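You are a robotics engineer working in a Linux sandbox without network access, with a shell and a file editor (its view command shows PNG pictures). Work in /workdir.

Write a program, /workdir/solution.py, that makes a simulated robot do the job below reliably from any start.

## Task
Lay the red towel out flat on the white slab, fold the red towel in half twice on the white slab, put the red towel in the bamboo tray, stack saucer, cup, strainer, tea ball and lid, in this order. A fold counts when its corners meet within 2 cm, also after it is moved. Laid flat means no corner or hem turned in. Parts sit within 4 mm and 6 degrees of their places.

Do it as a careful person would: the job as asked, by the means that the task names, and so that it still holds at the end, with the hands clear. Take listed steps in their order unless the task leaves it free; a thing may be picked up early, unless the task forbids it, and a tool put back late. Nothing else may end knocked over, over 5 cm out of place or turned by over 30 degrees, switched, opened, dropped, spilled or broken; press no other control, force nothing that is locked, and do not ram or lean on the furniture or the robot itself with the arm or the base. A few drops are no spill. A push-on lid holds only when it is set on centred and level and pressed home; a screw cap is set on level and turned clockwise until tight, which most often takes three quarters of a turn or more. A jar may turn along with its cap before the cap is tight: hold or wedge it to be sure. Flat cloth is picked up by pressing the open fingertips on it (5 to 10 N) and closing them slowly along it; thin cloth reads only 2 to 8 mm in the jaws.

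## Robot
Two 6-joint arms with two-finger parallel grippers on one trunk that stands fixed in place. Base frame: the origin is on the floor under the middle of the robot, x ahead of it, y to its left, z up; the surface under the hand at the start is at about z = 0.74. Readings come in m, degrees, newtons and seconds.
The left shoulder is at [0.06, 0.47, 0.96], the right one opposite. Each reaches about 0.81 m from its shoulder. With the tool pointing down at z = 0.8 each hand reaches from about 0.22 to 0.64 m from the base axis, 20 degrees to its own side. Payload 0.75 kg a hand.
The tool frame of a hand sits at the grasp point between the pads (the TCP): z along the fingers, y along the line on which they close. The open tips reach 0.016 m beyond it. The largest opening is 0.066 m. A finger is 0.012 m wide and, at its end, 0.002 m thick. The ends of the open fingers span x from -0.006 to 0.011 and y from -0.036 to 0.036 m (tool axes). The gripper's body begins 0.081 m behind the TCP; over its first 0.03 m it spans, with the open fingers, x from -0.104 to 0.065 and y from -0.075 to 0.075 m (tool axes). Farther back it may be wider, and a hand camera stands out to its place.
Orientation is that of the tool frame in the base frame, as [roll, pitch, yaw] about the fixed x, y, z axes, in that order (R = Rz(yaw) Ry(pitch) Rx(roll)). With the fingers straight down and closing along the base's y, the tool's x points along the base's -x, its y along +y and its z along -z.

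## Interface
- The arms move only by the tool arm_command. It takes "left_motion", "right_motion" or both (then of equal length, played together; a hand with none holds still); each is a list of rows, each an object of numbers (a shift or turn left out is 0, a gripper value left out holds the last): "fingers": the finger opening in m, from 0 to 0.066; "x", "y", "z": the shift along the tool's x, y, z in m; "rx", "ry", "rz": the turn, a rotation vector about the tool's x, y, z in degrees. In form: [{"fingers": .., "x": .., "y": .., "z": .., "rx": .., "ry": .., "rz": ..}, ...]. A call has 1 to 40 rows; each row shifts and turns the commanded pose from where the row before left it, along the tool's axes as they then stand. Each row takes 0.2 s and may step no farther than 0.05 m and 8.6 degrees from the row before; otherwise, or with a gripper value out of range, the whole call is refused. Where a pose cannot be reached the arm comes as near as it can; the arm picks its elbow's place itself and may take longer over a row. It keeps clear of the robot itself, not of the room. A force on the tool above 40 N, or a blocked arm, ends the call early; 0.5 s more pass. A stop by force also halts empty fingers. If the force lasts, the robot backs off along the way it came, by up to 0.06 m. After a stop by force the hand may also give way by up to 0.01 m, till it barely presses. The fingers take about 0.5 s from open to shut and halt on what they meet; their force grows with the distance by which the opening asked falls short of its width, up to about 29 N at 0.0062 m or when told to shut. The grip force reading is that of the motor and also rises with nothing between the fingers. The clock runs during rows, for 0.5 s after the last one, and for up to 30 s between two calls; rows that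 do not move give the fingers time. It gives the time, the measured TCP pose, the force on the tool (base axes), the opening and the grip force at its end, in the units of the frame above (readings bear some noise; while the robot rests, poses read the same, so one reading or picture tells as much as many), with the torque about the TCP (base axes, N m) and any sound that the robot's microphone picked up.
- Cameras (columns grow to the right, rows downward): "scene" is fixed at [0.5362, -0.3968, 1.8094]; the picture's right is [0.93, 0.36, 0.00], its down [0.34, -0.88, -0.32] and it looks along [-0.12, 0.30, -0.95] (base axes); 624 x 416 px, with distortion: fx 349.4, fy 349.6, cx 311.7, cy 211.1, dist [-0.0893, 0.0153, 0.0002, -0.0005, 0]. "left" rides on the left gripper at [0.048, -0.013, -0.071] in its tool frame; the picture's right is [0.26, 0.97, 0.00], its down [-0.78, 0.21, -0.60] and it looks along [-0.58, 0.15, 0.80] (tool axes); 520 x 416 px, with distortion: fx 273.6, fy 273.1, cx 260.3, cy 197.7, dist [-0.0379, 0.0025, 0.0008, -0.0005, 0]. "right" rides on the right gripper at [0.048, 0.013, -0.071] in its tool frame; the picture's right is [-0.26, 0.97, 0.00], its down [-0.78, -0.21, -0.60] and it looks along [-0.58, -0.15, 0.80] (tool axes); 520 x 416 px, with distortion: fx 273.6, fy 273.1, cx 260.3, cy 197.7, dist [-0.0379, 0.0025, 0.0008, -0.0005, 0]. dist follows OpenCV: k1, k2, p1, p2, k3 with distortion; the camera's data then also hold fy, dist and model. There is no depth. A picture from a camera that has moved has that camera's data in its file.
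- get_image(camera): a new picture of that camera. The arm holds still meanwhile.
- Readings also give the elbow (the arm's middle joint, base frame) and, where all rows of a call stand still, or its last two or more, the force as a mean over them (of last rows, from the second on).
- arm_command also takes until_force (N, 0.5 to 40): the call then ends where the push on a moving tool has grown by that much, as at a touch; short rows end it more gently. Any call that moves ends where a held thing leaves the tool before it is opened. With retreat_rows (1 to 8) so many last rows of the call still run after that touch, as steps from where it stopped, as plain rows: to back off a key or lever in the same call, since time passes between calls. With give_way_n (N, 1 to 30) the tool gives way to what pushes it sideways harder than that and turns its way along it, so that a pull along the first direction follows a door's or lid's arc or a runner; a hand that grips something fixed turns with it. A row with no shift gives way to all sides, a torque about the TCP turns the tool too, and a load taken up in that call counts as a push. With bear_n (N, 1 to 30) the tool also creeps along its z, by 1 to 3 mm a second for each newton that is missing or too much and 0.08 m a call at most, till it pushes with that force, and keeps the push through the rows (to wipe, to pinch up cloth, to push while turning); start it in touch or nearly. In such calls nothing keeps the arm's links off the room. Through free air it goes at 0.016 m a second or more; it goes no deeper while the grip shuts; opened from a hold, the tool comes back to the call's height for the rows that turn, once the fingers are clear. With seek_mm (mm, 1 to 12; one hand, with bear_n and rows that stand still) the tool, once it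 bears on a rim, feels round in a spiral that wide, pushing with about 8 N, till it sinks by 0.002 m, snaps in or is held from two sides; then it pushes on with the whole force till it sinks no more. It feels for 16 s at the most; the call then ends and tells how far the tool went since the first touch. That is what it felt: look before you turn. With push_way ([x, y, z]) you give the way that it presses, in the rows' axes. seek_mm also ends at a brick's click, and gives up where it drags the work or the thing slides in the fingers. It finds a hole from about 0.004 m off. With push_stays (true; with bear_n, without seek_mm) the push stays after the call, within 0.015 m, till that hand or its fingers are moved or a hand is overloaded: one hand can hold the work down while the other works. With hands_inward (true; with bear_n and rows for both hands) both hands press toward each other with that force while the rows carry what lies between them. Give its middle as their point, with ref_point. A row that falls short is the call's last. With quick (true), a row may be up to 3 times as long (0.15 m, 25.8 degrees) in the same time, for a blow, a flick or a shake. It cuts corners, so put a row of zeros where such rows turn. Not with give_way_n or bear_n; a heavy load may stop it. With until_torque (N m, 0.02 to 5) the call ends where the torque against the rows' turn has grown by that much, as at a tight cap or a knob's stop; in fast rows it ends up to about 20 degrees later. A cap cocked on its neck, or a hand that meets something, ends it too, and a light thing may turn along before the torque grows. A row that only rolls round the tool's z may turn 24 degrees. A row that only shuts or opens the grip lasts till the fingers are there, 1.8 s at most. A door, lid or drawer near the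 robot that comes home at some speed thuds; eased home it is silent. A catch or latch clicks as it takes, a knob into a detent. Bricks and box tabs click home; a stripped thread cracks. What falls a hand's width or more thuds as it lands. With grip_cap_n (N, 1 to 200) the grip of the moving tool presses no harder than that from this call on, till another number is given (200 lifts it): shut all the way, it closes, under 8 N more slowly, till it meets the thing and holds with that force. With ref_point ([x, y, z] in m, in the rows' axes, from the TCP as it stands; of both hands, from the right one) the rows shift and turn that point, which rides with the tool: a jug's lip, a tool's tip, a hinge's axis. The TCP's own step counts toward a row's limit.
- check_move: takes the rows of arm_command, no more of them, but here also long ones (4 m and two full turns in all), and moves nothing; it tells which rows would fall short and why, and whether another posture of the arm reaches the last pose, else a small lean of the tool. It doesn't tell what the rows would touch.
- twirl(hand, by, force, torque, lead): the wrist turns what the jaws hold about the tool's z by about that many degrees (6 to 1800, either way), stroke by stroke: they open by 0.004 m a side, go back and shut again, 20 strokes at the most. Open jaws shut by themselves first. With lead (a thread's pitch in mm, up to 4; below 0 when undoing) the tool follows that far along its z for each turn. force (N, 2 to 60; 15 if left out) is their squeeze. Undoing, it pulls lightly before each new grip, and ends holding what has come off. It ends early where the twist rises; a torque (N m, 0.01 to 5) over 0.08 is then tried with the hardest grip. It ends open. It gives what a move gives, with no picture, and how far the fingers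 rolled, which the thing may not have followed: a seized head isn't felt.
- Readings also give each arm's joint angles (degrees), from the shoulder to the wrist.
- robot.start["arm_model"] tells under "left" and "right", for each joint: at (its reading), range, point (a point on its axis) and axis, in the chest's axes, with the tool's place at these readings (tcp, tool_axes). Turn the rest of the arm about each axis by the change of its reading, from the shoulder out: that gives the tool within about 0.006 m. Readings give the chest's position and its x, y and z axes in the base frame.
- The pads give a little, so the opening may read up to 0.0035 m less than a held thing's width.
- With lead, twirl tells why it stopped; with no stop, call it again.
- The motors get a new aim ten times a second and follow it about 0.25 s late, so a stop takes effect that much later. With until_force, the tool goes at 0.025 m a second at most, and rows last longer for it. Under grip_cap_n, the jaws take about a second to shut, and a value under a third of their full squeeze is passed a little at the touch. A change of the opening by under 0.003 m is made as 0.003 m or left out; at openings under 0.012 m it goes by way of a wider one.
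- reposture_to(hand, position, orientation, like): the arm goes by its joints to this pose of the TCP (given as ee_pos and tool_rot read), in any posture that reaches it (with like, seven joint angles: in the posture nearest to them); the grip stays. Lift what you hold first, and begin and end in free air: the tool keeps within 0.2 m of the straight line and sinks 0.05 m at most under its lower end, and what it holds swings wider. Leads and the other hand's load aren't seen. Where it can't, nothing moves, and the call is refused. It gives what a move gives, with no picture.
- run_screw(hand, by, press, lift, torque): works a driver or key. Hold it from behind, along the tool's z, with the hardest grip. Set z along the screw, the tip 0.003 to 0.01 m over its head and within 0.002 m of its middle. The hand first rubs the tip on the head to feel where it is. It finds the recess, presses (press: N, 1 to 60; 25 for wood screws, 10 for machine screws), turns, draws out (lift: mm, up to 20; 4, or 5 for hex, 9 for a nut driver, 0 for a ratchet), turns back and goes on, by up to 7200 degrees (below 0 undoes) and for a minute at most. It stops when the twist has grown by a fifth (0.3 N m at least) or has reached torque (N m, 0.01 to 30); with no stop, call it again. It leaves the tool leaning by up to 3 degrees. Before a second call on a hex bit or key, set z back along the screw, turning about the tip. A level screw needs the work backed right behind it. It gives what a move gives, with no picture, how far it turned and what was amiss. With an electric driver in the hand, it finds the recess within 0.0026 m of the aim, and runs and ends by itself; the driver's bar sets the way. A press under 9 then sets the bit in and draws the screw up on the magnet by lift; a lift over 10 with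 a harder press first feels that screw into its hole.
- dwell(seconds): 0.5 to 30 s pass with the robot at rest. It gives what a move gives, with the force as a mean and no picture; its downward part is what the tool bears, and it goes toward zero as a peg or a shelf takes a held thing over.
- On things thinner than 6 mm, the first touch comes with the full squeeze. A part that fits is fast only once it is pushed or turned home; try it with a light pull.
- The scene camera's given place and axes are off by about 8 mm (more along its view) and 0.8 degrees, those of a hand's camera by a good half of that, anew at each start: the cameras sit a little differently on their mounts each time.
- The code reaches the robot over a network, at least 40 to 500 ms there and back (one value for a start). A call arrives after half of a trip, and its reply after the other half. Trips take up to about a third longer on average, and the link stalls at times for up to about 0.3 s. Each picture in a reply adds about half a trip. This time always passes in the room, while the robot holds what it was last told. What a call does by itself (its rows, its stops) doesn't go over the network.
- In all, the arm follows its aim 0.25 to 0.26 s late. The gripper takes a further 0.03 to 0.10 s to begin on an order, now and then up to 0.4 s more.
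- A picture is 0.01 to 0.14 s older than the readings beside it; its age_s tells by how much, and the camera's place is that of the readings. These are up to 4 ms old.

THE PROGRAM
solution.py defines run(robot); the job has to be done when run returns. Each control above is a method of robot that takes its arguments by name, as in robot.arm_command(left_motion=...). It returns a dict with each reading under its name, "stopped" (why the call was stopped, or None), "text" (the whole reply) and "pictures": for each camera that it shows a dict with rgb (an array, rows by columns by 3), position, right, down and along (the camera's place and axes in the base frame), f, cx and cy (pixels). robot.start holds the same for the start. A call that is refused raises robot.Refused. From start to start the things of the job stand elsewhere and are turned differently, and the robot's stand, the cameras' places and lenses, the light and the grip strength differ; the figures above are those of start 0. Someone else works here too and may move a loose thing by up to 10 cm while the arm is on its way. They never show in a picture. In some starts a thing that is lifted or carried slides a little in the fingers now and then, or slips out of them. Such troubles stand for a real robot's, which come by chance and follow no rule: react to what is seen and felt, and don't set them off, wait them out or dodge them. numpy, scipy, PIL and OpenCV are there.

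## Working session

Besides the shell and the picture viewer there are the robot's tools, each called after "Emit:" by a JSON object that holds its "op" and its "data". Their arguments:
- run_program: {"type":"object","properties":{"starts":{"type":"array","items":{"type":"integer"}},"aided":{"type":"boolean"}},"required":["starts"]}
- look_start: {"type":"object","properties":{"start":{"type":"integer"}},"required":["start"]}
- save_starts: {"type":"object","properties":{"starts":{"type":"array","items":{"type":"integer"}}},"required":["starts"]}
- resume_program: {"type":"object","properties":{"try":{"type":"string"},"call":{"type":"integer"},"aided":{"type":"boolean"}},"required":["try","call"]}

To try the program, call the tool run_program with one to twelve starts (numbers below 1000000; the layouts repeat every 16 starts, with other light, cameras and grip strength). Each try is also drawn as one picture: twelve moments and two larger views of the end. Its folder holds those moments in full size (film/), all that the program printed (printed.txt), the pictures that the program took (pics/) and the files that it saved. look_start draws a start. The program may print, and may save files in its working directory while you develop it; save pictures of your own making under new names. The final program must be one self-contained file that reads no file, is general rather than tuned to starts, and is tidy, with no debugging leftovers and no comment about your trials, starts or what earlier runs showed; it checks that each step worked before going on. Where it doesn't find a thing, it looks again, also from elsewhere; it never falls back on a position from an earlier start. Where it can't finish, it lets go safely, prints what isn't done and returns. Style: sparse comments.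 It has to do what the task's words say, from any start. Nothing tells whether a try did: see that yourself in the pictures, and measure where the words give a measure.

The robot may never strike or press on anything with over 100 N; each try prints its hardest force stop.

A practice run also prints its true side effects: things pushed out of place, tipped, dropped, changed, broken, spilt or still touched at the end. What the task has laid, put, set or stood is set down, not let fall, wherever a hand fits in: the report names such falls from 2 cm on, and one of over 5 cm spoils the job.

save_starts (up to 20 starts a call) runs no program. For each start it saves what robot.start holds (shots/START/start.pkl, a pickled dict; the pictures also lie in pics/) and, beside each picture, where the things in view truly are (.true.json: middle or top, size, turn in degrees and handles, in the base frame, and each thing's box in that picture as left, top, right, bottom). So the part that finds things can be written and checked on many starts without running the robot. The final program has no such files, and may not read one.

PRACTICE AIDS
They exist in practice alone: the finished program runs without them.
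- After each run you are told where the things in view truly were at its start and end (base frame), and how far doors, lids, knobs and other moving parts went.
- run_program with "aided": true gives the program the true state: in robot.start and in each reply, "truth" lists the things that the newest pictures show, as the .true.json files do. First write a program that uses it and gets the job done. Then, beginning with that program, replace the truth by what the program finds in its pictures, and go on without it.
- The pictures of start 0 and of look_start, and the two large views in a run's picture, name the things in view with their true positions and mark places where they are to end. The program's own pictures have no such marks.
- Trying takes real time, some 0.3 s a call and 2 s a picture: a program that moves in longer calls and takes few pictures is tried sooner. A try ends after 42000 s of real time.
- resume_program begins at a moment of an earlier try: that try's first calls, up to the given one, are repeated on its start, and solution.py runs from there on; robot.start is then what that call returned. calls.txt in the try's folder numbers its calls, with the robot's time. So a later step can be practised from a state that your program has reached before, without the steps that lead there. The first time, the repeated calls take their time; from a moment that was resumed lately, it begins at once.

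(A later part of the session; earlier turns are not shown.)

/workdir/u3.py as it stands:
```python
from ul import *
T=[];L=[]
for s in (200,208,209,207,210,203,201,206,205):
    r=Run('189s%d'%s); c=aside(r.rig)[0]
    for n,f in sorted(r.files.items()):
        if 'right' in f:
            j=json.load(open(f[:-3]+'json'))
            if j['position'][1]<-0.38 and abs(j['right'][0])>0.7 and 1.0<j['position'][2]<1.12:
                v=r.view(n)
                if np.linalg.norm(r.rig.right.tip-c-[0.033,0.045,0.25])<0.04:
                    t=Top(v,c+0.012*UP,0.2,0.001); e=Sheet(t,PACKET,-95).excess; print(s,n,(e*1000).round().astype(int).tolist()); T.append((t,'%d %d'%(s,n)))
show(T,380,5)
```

Emit:
{"op": "run_program", "data": {"starts": [212,213,214,215,216,217,218,219,220,221,222,223]}}

```text
start 212: the program ran to its end; ended at 670 s after 368 calls; force stops 0; side effects: none; picture: runs/191_start212/film.png
truly, at the start (base frame, m): red towel middle [0.569, 0.129, 0.764], its own corners [[0.626, 0.22, 0.741], [0.52, 0.125, 0.741], [0.514, 0.022, 0.741], [0.688, 0.154, 0.741]], 22% lying open; white slab top [0.448, 0.03, 0.74], turned -90.0 degrees; towel tray top [0.437, -0.258, 0.746], turned -76.0 degrees; green saucer middle [0.302, 0.361, 0.757], turned 94.0 degrees; green tea cup middle [0.408, 0.405, 0.783], turned -88.0 degrees; tea strainer middle [0.439, 0.311, 0.771], turned -88.0 degrees; pressed tea ball middle [0.526, 0.315, 0.762], turned -89.0 degrees; green cup lid middle [0.678, 0.369, 0.756], turned -109.0 degrees; tea board middle [0.412, 0.358, 0.747], turned -88.0 degrees; bamboo tray middle [0.437, -0.258, 0.751], turned -76.0 degrees
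truly, at the end (base frame, m): red towel middle [0.439, -0.266, 0.749], its own corners [[0.336, -0.222, 0.748], [0.334, -0.218, 0.752], [0.336, -0.217, 0.754], [0.339, -0.22, 0.747]], 27% lying open; white slab top [0.448, 0.03, 0.74], turned -90.0 degrees; towel tray top [0.441, -0.262, 0.746], turned -77.0 degrees; green saucer middle [0.302, 0.361, 0.757], turned 94.0 degrees; green tea cup middle [0.303, 0.361, 0.788], turned -102.0 degrees; green cup lid middle [0.303, 0.361, 0.833], turned -128.0 degrees; tea board middle [0.412, 0.358, 0.747], turned -88.0 degrees; bamboo tray middle [0.441, -0.262, 0.751], turned -77.0 degrees

start 213: the program ran to its end; ended at 3338 s after 1652 calls; force stops 0; side effects: none; picture: runs/191_start213/film.png
truly, at the start (base frame, m): red towel middle [0.585, 0.047, 0.761], its own corners [[0.565, 0.156, 0.741], [0.541, 0.019, 0.742], [0.63, -0.052, 0.741], [0.652, 0.103, 0.741]], 20% lying open; white slab top [0.498, -0.02, 0.74], turned -90.0 degrees; towel tray top [0.433, -0.326, 0.746], turned -94.0 degrees; green saucer middle [0.365, 0.244, 0.757], turned 48.0 degrees; green tea cup middle [0.519, 0.365, 0.783], turned -104.0 degrees; tea strainer middle [0.503, 0.241, 0.771], turned 36.0 degrees; pressed tea ball middle [0.596, 0.276, 0.762], turned -91.0 degrees; green cup lid middle [0.645, 0.346, 0.763], turned -104.0 degrees; tea board middle [0.484, 0.323, 0.747], turned -90.0 degrees; bamboo tray middle [0.433, -0.326, 0.751], turned -94.0 degrees
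truly, at the end (base frame, m): red towel middle [0.433, -0.334, 0.75], its own corners [[0.344, -0.261, 0.748], [0.341, -0.267, 0.761], [0.352, -0.265, 0.766], [0.348, -0.26, 0.747]], 27% lying open; white slab top [0.498, -0.02, 0.74], turned -90.0 degrees; towel tray top [0.437, -0.331, 0.746], turned -96.0 degrees; green saucer middle [0.365, 0.244, 0.757], turned 48.0 degrees; green tea cup middle [0.368, 0.244, 0.788], turned -129.0 degrees; tea strainer middle [0.369, 0.243, 0.802], turned 25.0 degrees; green cup lid middle [0.369, 0.243, 0.833], turned -130.0 degrees; bamboo tray middle [0.437, -0.331, 0.751], turned -96.0 degrees; tea board middle [0.484, 0.323, 0.747], turned -90.0 degrees

start 214: the program ran to its end; ended at 2989 s after 1300 calls; force stops 0; side effects: none; picture: runs/191_start214/film.png
truly, at the start (base frame, m): red towel middle [0.565, 0.076, 0.762], its own corners [[0.61, 0.183, 0.741], [0.508, 0.082, 0.742], [0.561, -0.024, 0.741], [0.677, 0.101, 0.749]], 19% lying open; white slab top [0.498, -0.02, 0.74], turned -90.0 degrees; towel tray top [0.459, -0.415, 0.746], turned -82.0 degrees; green saucer middle [0.325, 0.243, 0.757], turned 113.0 degrees; green tea cup middle [0.451, 0.369, 0.783], turned -90.0 degrees; tea strainer middle [0.469, 0.25, 0.771], turned -160.0 degrees; pressed tea ball middle [0.565, 0.274, 0.762], turned -92.0 degrees; green cup lid middle [0.586, 0.392, 0.766], turned -164.0 degrees; tea board middle [0.453, 0.322, 0.747], turned -90.0 degrees; bamboo tray middle [0.459, -0.415, 0.751], turned -82.0 degrees
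truly, at the end (base frame, m): red towel middle [0.454, -0.437, 0.75], its own corners [[0.359, -0.38, 0.747], [0.367, -0.388, 0.771], [0.351, -0.381, 0.754], [0.354, -0.383, 0.752]], 26% lying open; white slab top [0.498, -0.02, 0.74], turned -90.0 degrees; towel tray top [0.465, -0.417, 0.746], turned -85.0 degrees; green saucer middle [0.325, 0.243, 0.757], turned 113.0 degrees; green tea cup middle [0.327, 0.242, 0.788], turned -115.0 degrees; green cup lid middle [0.327, 0.244, 0.833], turned 160.0 degrees; bamboo tray middle [0.465, -0.417, 0.751], turned -85.0 degrees; tea board middle [0.453, 0.322, 0.747], turned -90.0 degrees

start 215: the program ran to its end; ended at 1082 s after 558 calls; force stops 0; side effects: none; picture: runs/191_start215/film.png
truly, at the start (base frame, m): red towel middle [0.567, 0.102, 0.761], its own corners [[0.609, 0.216, 0.742], [0.519, 0.11, 0.741], [0.555, -0.01, 0.741], [0.668, 0.121, 0.741]], 25% lying open; white slab top [0.448, 0.03, 0.74], turned -90.0 degrees; towel tray top [0.386, -0.348, 0.746], turned -88.0 degrees; green saucer middle [0.681, 0.282, 0.747], turned -93.0 degrees; green tea cup middle [0.311, 0.442, 0.783], turned 166.0 degrees; tea strainer middle [0.433, 0.316, 0.771], turned 85.0 degrees; pressed tea ball middle [0.51, 0.318, 0.762], turned -92.0 degrees; green cup lid middle [0.565, 0.407, 0.762], turned -7.0 degrees; tea board middle [0.399, 0.367, 0.747], turned -91.0 degrees; bamboo tray middle [0.386, -0.348, 0.751], turned -88.0 degrees
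truly, at the end (base frame, m): red towel middle [0.373, -0.359, 0.75], its own corners [[0.274, -0.3, 0.748], [0.273, -0.303, 0.753], [0.283, -0.301, 0.762], [0.28, -0.296, 0.747]], 26% lying open; white slab top [0.448, 0.03, 0.74], turned -90.0 degrees; towel tray top [0.392, -0.348, 0.746], turned -90.0 degrees; green saucer middle [0.681, 0.282, 0.747], turned -93.0 degrees; green tea cup middle [0.681, 0.281, 0.778], turned 126.0 degrees; tea strainer middle [0.681, 0.281, 0.792], turned 92.0 degrees; green cup lid middle [0.681, 0.281, 0.823], turned -19.0 degrees; tea board middle [0.399, 0.367, 0.747], turned -91.0 degrees; bamboo tray middle [0.392, -0.348, 0.751], turned -90.0 degrees

start 216: the program ran to its end; ended at 924 s after 499 calls; force stops 0; side effects: none; picture: runs/191_start216/film.png
truly, at the start (base frame, m): red towel middle [0.578, 0.054, 0.761], its own corners [[0.61, 0.162, 0.741], [0.527, 0.043, 0.741], [0.551, -0.066, 0.741], [0.642, 0.111, 0.741]], 19% lying open; white slab top [0.498, -0.07, 0.74], turned -90.0 degrees; towel tray top [0.456, -0.425, 0.746], turned -86.0 degrees; green saucer middle [0.426, 0.22, 0.757], turned -86.0 degrees; green tea cup middle [0.51, 0.302, 0.783], turned -86.0 degrees; tea strainer middle [0.544, 0.209, 0.771], turned -86.0 degrees; pressed tea ball middle [0.631, 0.216, 0.762], turned -87.0 degrees; green cup lid middle [0.612, 0.305, 0.766], turned -86.0 degrees; tea board middle [0.515, 0.255, 0.747], turned -86.0 degrees; bamboo tray middle [0.456, -0.425, 0.751], turned -86.0 degrees
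truly, at the end (base frame, m): red towel middle [0.444, -0.443, 0.75], its own corners [[0.342, -0.387, 0.753], [0.343, -0.39, 0.751], [0.346, -0.39, 0.747], [0.35, -0.384, 0.752]], 26% lying open; white slab top [0.498, -0.07, 0.74], turned -90.0 degrees; towel tray top [0.457, -0.428, 0.746], turned -89.0 degrees; green saucer middle [0.426, 0.22, 0.757], turned -86.0 degrees; green tea cup middle [0.424, 0.221, 0.788], turned -98.0 degrees; green cup lid middle [0.424, 0.22, 0.833], turned -91.0 degrees; bamboo tray middle [0.457, -0.428, 0.751], turned -89.0 degrees

start 217: the program ran to its end; ended at 3280 s after 1600 calls; force stops 2, the hardest at 62 N; side effects: none; picture: runs/191_start217/film.png
truly, at the start (base frame, m): red towel middle [0.563, 0.052, 0.76], its own corners [[0.603, 0.163, 0.741], [0.512, 0.047, 0.741], [0.54, -0.07, 0.741], [0.663, 0.089, 0.741]], 22% lying open; white slab top [0.448, -0.02, 0.74], turned -90.0 degrees; towel tray top [0.435, -0.298, 0.746], turned -84.0 degrees; green saucer middle [0.303, 0.278, 0.757], turned -137.0 degrees; green tea cup middle [0.668, 0.216, 0.773], turned -141.0 degrees; tea strainer middle [0.464, 0.261, 0.771], turned 169.0 degrees; pressed tea ball middle [0.53, 0.27, 0.762], turned -87.0 degrees; green cup lid middle [0.551, 0.357, 0.766], turned -88.0 degrees; tea board middle [0.415, 0.309, 0.747], turned -86.0 degrees; bamboo tray middle [0.435, -0.298, 0.751], turned -84.0 degrees
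truly, at the end (base frame, m): red towel middle [0.429, -0.312, 0.75], its own corners [[0.331, -0.256, 0.749], [0.334, -0.251, 0.748], [0.333, -0.252, 0.761], [0.334, -0.253, 0.747]], 26% lying open; white slab top [0.448, -0.02, 0.74], turned -90.0 degrees; towel tray top [0.44, -0.302, 0.746], turned -86.0 degrees; green saucer middle [0.303, 0.278, 0.757], turned -137.0 degrees; green tea cup middle [0.303, 0.279, 0.788], turned -123.0 degrees; green cup lid middle [0.303, 0.28, 0.833], turned -113.0 degrees; tea board middle [0.415, 0.309, 0.747], turned -86.0 degrees; bamboo tray middle [0.44, -0.302, 0.751], turned -86.0 degrees

start 218: the program ran to its end; ended at 1174 s after 578 calls; force stops 0; side effects: none; picture: runs/191_start218/film.png
truly, at the start (base frame, m): red towel middle [0.554, 0.105, 0.76], its own corners [[0.548, 0.225, 0.74], [0.489, 0.09, 0.741], [0.607, 0.009, 0.741], [0.583, 0.228, 0.741]], 27% lying open; white slab top [0.448, -0.02, 0.74], turned -90.0 degrees; towel tray top [0.421, -0.305, 0.746], turned -81.0 degrees; green saucer middle [0.314, 0.263, 0.758], turned -87.0 degrees; green tea cup middle [0.4, 0.342, 0.783], turned -87.0 degrees; tea strainer middle [0.49, 0.325, 0.772], turned -34.0 degrees; pressed tea ball middle [0.519, 0.255, 0.763], turned -97.0 degrees; green cup lid middle [0.747, 0.298, 0.756], turned -51.0 degrees; tea board middle [0.405, 0.296, 0.748], turned -87.0 degrees; bamboo tray middle [0.421, -0.305, 0.751], turned -81.0 degrees
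truly, at the end (base frame, m): red towel middle [0.415, -0.32, 0.75], its own corners [[0.318, -0.269, 0.748], [0.31, -0.271, 0.748], [0.32, -0.266, 0.759], [0.319, -0.266, 0.747]], 27% lying open; white slab top [0.448, -0.02, 0.74], turned -90.0 degrees; towel tray top [0.426, -0.311, 0.746], turned -83.0 degrees; green saucer middle [0.295, 0.253, 0.757], turned -97.0 degrees; green tea cup middle [0.295, 0.253, 0.788], turned -114.0 degrees; green cup lid middle [0.294, 0.254, 0.833], turned -63.0 degrees; bamboo tray middle [0.426, -0.311, 0.751], turned -83.0 degrees; tea board middle [0.39, 0.27, 0.747], turned -97.0 degrees

start 219: the program ran to its end; ended at 3121 s after 1573 calls; force stops 0; side effects: none; picture: runs/191_start219/film.png
truly, at the start (base frame, m): red towel middle [0.598, 0.093, 0.761], its own corners [[0.636, 0.204, 0.742], [0.543, 0.086, 0.741], [0.574, -0.04, 0.741], [0.655, 0.157, 0.741]], 24% lying open; white slab top [0.498, 0.03, 0.74], turned -90.0 degrees; towel tray top [0.462, -0.335, 0.746], turned -120.0 degrees; green saucer middle [0.381, 0.341, 0.757], turned -93.0 degrees; green tea cup middle [0.542, 0.432, 0.783], turned -154.0 degrees; tea strainer middle [0.497, 0.316, 0.771], turned -93.0 degrees; pressed tea ball middle [0.584, 0.312, 0.762], turned -94.0 degrees; green cup lid middle [0.676, 0.446, 0.756], turned -137.0 degrees; tea board middle [0.474, 0.365, 0.747], turned -93.0 degrees
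truly, at the end (base frame, m): red towel middle [0.458, -0.346, 0.75], its own corners [[0.415, -0.242, 0.759], [0.414, -0.242, 0.747], [0.414, -0.242, 0.748], [0.406, -0.245, 0.75]], 27% lying open; white slab top [0.498, 0.03, 0.74], turned -90.0 degrees; towel tray top [0.466, -0.343, 0.746], turned -122.0 degrees; green saucer middle [0.381, 0.341, 0.757], turned -93.0 degrees; green tea cup middle [0.38, 0.343, 0.788], turned -171.0 degrees; green cup lid middle [0.379, 0.343, 0.833], turned -159.0 degrees; bamboo tray middle [0.466, -0.343, 0.751], turned -122.0 degrees; tea board middle [0.474, 0.365, 0.747], turned -93.0 degrees

start 220: the program ran to its end; ended at 1903 s after 931 calls; force stops 0; side effects: none; picture: runs/191_start220/film.png
truly, at the start (base frame, m): red towel middle [0.618, 0.201, 0.761], its own corners [[0.659, 0.314, 0.742], [0.565, 0.208, 0.742], [0.622, 0.094, 0.741], [0.7, 0.2, 0.741]], 23% lying open; white slab top [0.448, 0.08, 0.74], turned -90.0 degrees; towel tray top [0.447, -0.323, 0.746], turned -94.0 degrees; green saucer middle [0.302, 0.358, 0.757], turned 30.0 degrees; green tea cup middle [0.543, 0.446, 0.783], turned 84.0 degrees; tea strainer middle [0.409, 0.458, 0.771], turned 114.0 degrees; pressed tea ball middle [0.546, 0.359, 0.762], turned -81.0 degrees; green cup lid middle [0.697, 0.317, 0.756], turned -29.0 degrees; tea board middle [0.427, 0.386, 0.747], turned -80.0 degrees; bamboo tray middle [0.447, -0.323, 0.751], turned -94.0 degrees
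truly, at the end (base frame, m): red towel middle [0.434, -0.326, 0.75], its own corners [[0.346, -0.253, 0.756], [0.352, -0.252, 0.748], [0.354, -0.251, 0.747], [0.351, -0.252, 0.761]], 26% lying open; white slab top [0.448, 0.08, 0.74], turned -90.0 degrees; towel tray top [0.453, -0.326, 0.746], turned -96.0 degrees; green saucer middle [0.303, 0.358, 0.757], turned 30.0 degrees; green tea cup middle [0.3, 0.358, 0.788], turned 63.0 degrees; green cup lid middle [0.298, 0.359, 0.833], turned -44.0 degrees; tea board middle [0.427, 0.386, 0.747], turned -80.0 degrees; bamboo tray middle [0.453, -0.326, 0.751], turned -96.0 degrees

start 221: the program ran to its end; ended at 2416 s after 1213 calls; force stops 0; side effects: none; picture: runs/191_start221/film.png
truly, at the start (base frame, m): red towel middle [0.619, 0.117, 0.763], its own corners [[0.618, 0.231, 0.741], [0.567, 0.093, 0.742], [0.647, 0.005, 0.741], [0.64, 0.204, 0.741]], 22% lying open; white slab top [0.498, 0.03, 0.74], turned -90.0 degrees; towel tray top [0.5, -0.37, 0.746], turned -73.0 degrees; green saucer middle [0.343, 0.299, 0.757], turned 68.0 degrees; green tea cup middle [0.471, 0.422, 0.783], turned -90.0 degrees; tea strainer middle [0.498, 0.327, 0.771], turned -90.0 degrees; pressed tea ball middle [0.585, 0.327, 0.762], turned -91.0 degrees; green cup lid middle [0.692, 0.3, 0.756], turned 114.0 degrees; tea board middle [0.473, 0.375, 0.747], turned -90.0 degrees; bamboo tray middle [0.5, -0.37, 0.751], turned -73.0 degrees
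truly, at the end (base frame, m): red towel middle [0.494, -0.385, 0.75], its own corners [[0.387, -0.348, 0.759], [0.388, -0.346, 0.747], [0.388, -0.347, 0.752], [0.383, -0.352, 0.751]], 27% lying open; white slab top [0.498, 0.03, 0.74], turned -90.0 degrees; towel tray top [0.513, -0.372, 0.746], turned -76.0 degrees; green saucer middle [0.345, 0.307, 0.757], turned 59.0 degrees; green tea cup middle [0.346, 0.307, 0.788], turned -113.0 degrees; green cup lid middle [0.346, 0.308, 0.833], turned 116.0 degrees; tea board middle [0.473, 0.375, 0.747], turned -90.0 degrees; bamboo tray middle [0.513, -0.372, 0.751], turned -76.0 degrees

start 222: the program ran to its end; ended at 1030 s after 568 calls; force stops 0; side effects: none; picture: runs/191_start222/film.png
truly, at the start (base frame, m): red towel middle [0.556, 0.089, 0.761], its own corners [[0.548, 0.211, 0.742], [0.506, 0.069, 0.741], [0.584, -0.026, 0.741], [0.62, 0.194, 0.741]], 25% lying open; white slab top [0.448, -0.02, 0.74], turned -90.0 degrees; towel tray top [0.449, -0.399, 0.746], turned -77.0 degrees; green saucer middle [0.31, 0.285, 0.757], turned -88.0 degrees; green tea cup middle [0.424, 0.307, 0.783], turned -13.0 degrees; tea strainer middle [0.705, 0.229, 0.761], turned 41.0 degrees; pressed tea ball middle [0.515, 0.273, 0.762], turned -89.0 degrees; green cup lid middle [0.534, 0.367, 0.766], turned 127.0 degrees; tea board middle [0.401, 0.316, 0.747], turned -88.0 degrees; bamboo tray middle [0.449, -0.399, 0.751], turned -77.0 degrees
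truly, at the end (base frame, m): red towel middle [0.443, -0.408, 0.749], its own corners [[0.345, -0.359, 0.753], [0.343, -0.355, 0.748], [0.339, -0.355, 0.75], [0.337, -0.36, 0.751]], 27% lying open; white slab top [0.448, -0.02, 0.74], turned -90.0 degrees; towel tray top [0.451, -0.404, 0.746], turned -80.0 degrees; green saucer middle [0.31, 0.285, 0.757], turned -88.0 degrees; green tea cup middle [0.309, 0.285, 0.788], turned -24.0 degrees; green cup lid middle [0.308, 0.285, 0.833], turned 102.0 degrees; bamboo tray middle [0.451, -0.404, 0.751], turned -80.0 degrees; tea board middle [0.401, 0.316, 0.747], turned -88.0 degrees

start 223: the program ran to its end; ended at 3140 s after 1515 calls; force stops 0; side effects: none; picture: runs/191_start223/film.png
truly, at the start (base frame, m): red towel middle [0.603, 0.144, 0.762], its own corners [[0.613, 0.263, 0.742], [0.553, 0.135, 0.741], [0.634, 0.024, 0.741], [0.643, 0.227, 0.741]], 22% lying open; white slab top [0.498, 0.03, 0.74], turned -90.0 degrees; towel tray top [0.483, -0.364, 0.746], turned -106.0 degrees; green saucer middle [0.391, 0.292, 0.757], turned 84.0 degrees; green tea cup middle [0.355, 0.416, 0.783], turned -65.0 degrees; tea strainer middle [0.501, 0.321, 0.771], turned -92.0 degrees; pressed tea ball middle [0.588, 0.318, 0.762], turned -94.0 degrees; green cup lid middle [0.616, 0.409, 0.766], turned 90.0 degrees; bamboo tray middle [0.483, -0.364, 0.751], turned -106.0 degrees
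truly, at the end (base frame, m): red towel middle [0.402, -0.062, 0.746], its own corners [[0.49, 0.014, 0.753], [0.484, 0.009, 0.75], [0.501, -0.01, 0.741], [0.5, -0.007, 0.756]], 27% lying open; white slab top [0.498, 0.03, 0.74], turned -90.0 degrees; towel tray top [0.481, -0.368, 0.746], turned -109.0 degrees; green saucer middle [0.391, 0.292, 0.757], turned 84.0 degrees; green tea cup middle [0.392, 0.293, 0.788], turned -83.0 degrees; green cup lid middle [0.391, 0.292, 0.833], turned 70.0 degrees; bamboo tray middle [0.481, -0.368, 0.751], turned -109.0 degrees; tea board middle [0.478, 0.37, 0.747], turned -92.0 degrees
Not done: folding the towel into the tray (it did not come out neatly folded).
```

```bash
cd /workdir; cat ul.py mt.py; ls runs/191_start214 runs/191_start214/film; head -5 runs/191_start217/calls.txt; grep -n -i "stop" runs/191_start217/calls.txt | head
```

```text
import pickle,json,glob,re,sys,types,os
exec('\n'.join(l for n in 'base cam calib cloth towel ridge flat tray fold parts tea'.split() for l in open(f'/workdir/src/{n}.py').read().split('\n') if not l.rstrip().endswith('#D')))
np.set_printoptions(precision=4, suppress=True, linewidth=200)
class Run:
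    def __init__(s,run,cal=True):
        s.d='runs/'+run.replace('s','_start'); s.start=pickle.load(open('shots/%s/start.pkl'%run.split('s')[1],'rb'))
        s.files={int(re.search(r'/(\d+)_\w+\.png',f)[1]):f for f in glob.glob(s.d+'/pics/*.png') if '/000_' not in f}
        s.rig=rig=Rig(types.SimpleNamespace(start=s.start)); s.mount={}
        for h in rig.hands:
            v=View(s.start['pictures'][h.name]); _,_,tcp,R=h.links(h.q); s.mount[h]=(R.T@(v.p-tcp),R.T@v.R)
        if cal:
            ns=sorted(s.files)[:13]; scene=s.view(ns[0]); shots=[(v,v.hand.q) for n in ns[1:] for v in [s.view(n)]]
            calibrate(rig,scene,shots); rig.border=rig.slab[1]+0.24
    def view(s,n,gap=OPEN):
        f=s.files[n]; pic=dict(json.load(open(f[:-3]+'json')),rgb=cv2.imread(f)[...,::-1].copy())
        h={'left':s.rig.left,'right':s.rig.right,'scene':None}[f[:-4].split('_')[-1]]; v=View(pic,h)
        if h:
            R=v.R@s.mount[h][1].T; tcp=v.p-R@s.mount[h][0]; sh,h.shift=h.shift,np.zeros(3)
            h.q=h.inverse(tcp+R@TIP,R,np.array([0,0,1,0,1.,0])); h.shift=sh; h.gap=gap
        return s.rig.place(v)
    def top(s,n,z=0.001):
        s.rig.look=lambda *a:s.view(n); return overview(s.rig,z)
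def show(tops,W=380,C=5):
    ims=[]
    for t,lab in tops:
        im=np.clip(t.rgb*230,0,255).astype(np.uint8)[...,::-1].copy(); p=np.argwhere(t.cloth); c=(p.min(0)+p.max(0))//2; r=int(np.ptp(p,axis=0).max()/2+10)
        k=W/(2*r); M=np.array([[k,0,-(c[1]-r)*k],[0,k,-(c[0]-r)*k]]); im=cv2.warpAffine(im,M,(W,W),flags=cv2.INTER_CUBIC)
        for l in t.outlines(): cv2.polylines(im,[((t.pixels(l)*k+M[:,2])*16).astype(np.int32)],True,(255,0,0),1,cv2.LINE_AA,4)
        cv2.putText(im,lab,(2,12),0,0.45,(0,0,0),1); ims.append(im)
    while len(ims)%C: ims.append(0*ims[0])
    cv2.imwrite('v/m.png',np.vstack([np.hstack(ims[i:i+C]) for i in range(0,len(ims),C)]))
import sys,glob,cv2,numpy as np,re
# mt.py run cam|all lo hi [width] [cols] [crop x0,y0,x1,y1]
d=glob.glob('runs/'+sys.argv[1].replace('s','_start'))[0]; cam=sys.argv[2]; lo,hi=int(sys.argv[3]),int(sys.argv[4])
W=int(sys.argv[5]) if len(sys.argv)>5 else 320; C=int(sys.argv[6]) if len(sys.argv)>6 else 5
crop=eval(sys.argv[7]) if len(sys.argv)>7 else None
fs=sorted(((int(re.search(r'/(\d+)_\w+\.png',f)[1]),f) for f in glob.glob(d+'/pics/*.png')))
ims=[]
for n,f in fs:
    if lo<=n<=hi and (cam=='all' or cam in f.split('/')[-1]):
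        im=cv2.imread(f)
        if crop: im=im[crop[1]:crop[3],crop[0]:crop[2]]
        im=cv2.resize(im,(W,int(W*im.shape[0]/im.shape[1]) if cam!='all' else int(W*.8)),interpolation=cv2.INTER_AREA if W<im.shape[1] else cv2.INTER_CUBIC); cv2.putText(im,str(n),(2,12),0,0.45,(255,0,0),1); ims.append(im)
while len(ims)%C: ims.append(0*ims[0])
cv2.imwrite('v/m.png',np.vstack([np.hstack(ims[i:i+C]) for i in range(0,len(ims),C)])); print(len(ims))
runs/191_start214:
calls.txt
film
film.png
pics
printed.txt
solution.py

runs/191_start214/film:
00_0s.png
01_487s.png
02_1033s.png
03_1443s.png
04_1688s.png
05_1954s.png
06_2176s.png
07_2375s.png
08_2544s.png
09_2669s.png
10_2752s.png
11_2989s.png
1 3.4 s arm_command
2 3.6 s get_image
3 6.6 s arm_command
4 6.7 s get_image
5 7.0 s get_image
```

View /workdir/runs/191_start214/film.png

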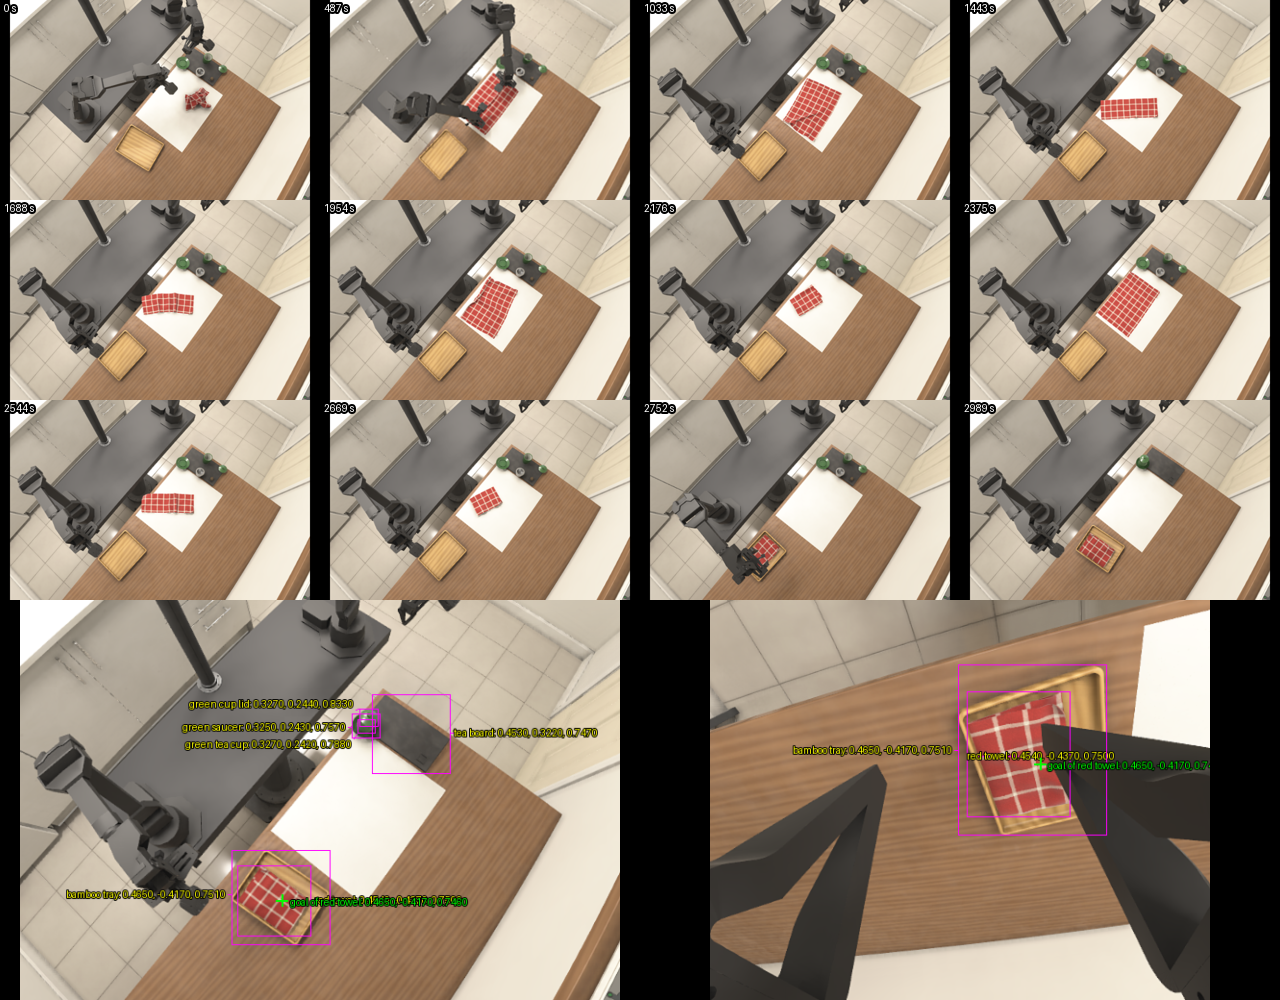

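Emit:
{"op": "save_starts", "data": {"starts": [212,213,214,215,216,217,218,219,220,221,222,223]}}

```text
shots/212: start.pkl, pics/000_scene.true.json, pics/000_right.true.json, pics/000_left.true.json
shots/213: start.pkl, pics/000_scene.true.json, pics/000_right.true.json, pics/000_left.true.json
shots/214: start.pkl, pics/000_scene.true.json, pics/000_right.true.json, pics/000_left.true.json
shots/215: start.pkl, pics/000_scene.true.json, pics/000_right.true.json, pics/000_left.true.json
shots/216: start.pkl, pics/000_scene.true.json, pics/000_right.true.json, pics/000_left.true.json
shots/217: start.pkl, pics/000_scene.true.json, pics/000_right.true.json, pics/000_left.true.json
shots/218: start.pkl, pics/000_scene.true.json, pics/000_right.true.json, pics/000_left.true.json
shots/219: start.pkl, pics/000_scene.true.json, pics/000_right.true.json, pics/000_left.true.json
shots/220: start.pkl, pics/000_scene.true.json, pics/000_right.true.json, pics/000_left.true.json
shots/221: start.pkl, pics/000_scene.true.json, pics/000_right.true.json, pics/000_left.true.json
shots/222: start.pkl, pics/000_scene.true.json, pics/000_right.true.json, pics/000_left.true.json
shots/223: start.pkl, pics/000_scene.true.json, pics/000_right.true.json, pics/000_left.true.json
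```

```bash
cd /workdir && sed -i 's/for s in (200,208,209,207,210,203,201,206,205)/for s in range(212,224)/; s/189s/191s/; s/show(T,380,5)/show(T,330,5)/' u3.py && time python3 u3.py
```

```text
212 260 [[7, 7, 6, 6, 5, 4, 3], [4, 1, 3, 2, 2, 3, 2]]
213 1572 [[8, 8, 6, 6, 5, 4, 4], [2, 1, 2, 2, 2, 3, 2]]
214 331 [[11, 12, 11, 9, 7, 5, 5], [5, 6, 7, 10, 10, 9, 9]]
214 1218 [[7, 6, 6, 5, 6, 5, 5], [1, 2, 4, 3, 4, 5, 4]]
215 457 [[9, 9, 6, 6, 6, 4, 4], [3, 1, 1, 2, 4, 6, 8]]
216 387 [[5, 5, 4, 3, 3, 2, 3], [2, 0, 2, 4, 4, 6, 6]]
217 1140 [[11, 12, 12, 9, 6, 6, 7], [-4, -1, 3, 4, 4, 5, 4]]
217 1522 [[5, 5, 3, 5, 5, 5, 5], [4, 0, 1, 2, 2, 4, 4]]
218 494 [[8, 9, 7, 6, 5, 4, 3], [5, 1, 2, 2, 3, 4, 3]]
219 914 [[10, 11, 11, 10, 8, 6, 6], [6, 3, 5, 5, 5, 7, 7]]
219 1488 [[7, 8, 7, 6, 6, 5, 5], [4, 2, 3, 4, 4, 5, 6]]
220 338 [[15, 14, 8, 7, 6, 4, 2], [3, 2, 4, 6, 8, 11, 14]]
220 719 [[7, 8, 6, 6, 6, 6, 6], [4, 2, 2, 2, 2, 2, 3]]
221 1086 [[8, 9, 9, 8, 9, 7, 6], [6, 4, 3, 4, 5, 5, 7]]
222 471 [[8, 7, 7, 7, 7, 5, 4], [5, 2, 4, 4, 4, 5, 4]]
223 1048 [[6, 6, 4, 5, 4, 4, 3], [2, 3, 6, 8, 8, 11, 12]]
real	0m20.245s
user	0m31.331s
sys	0m0.359s
```

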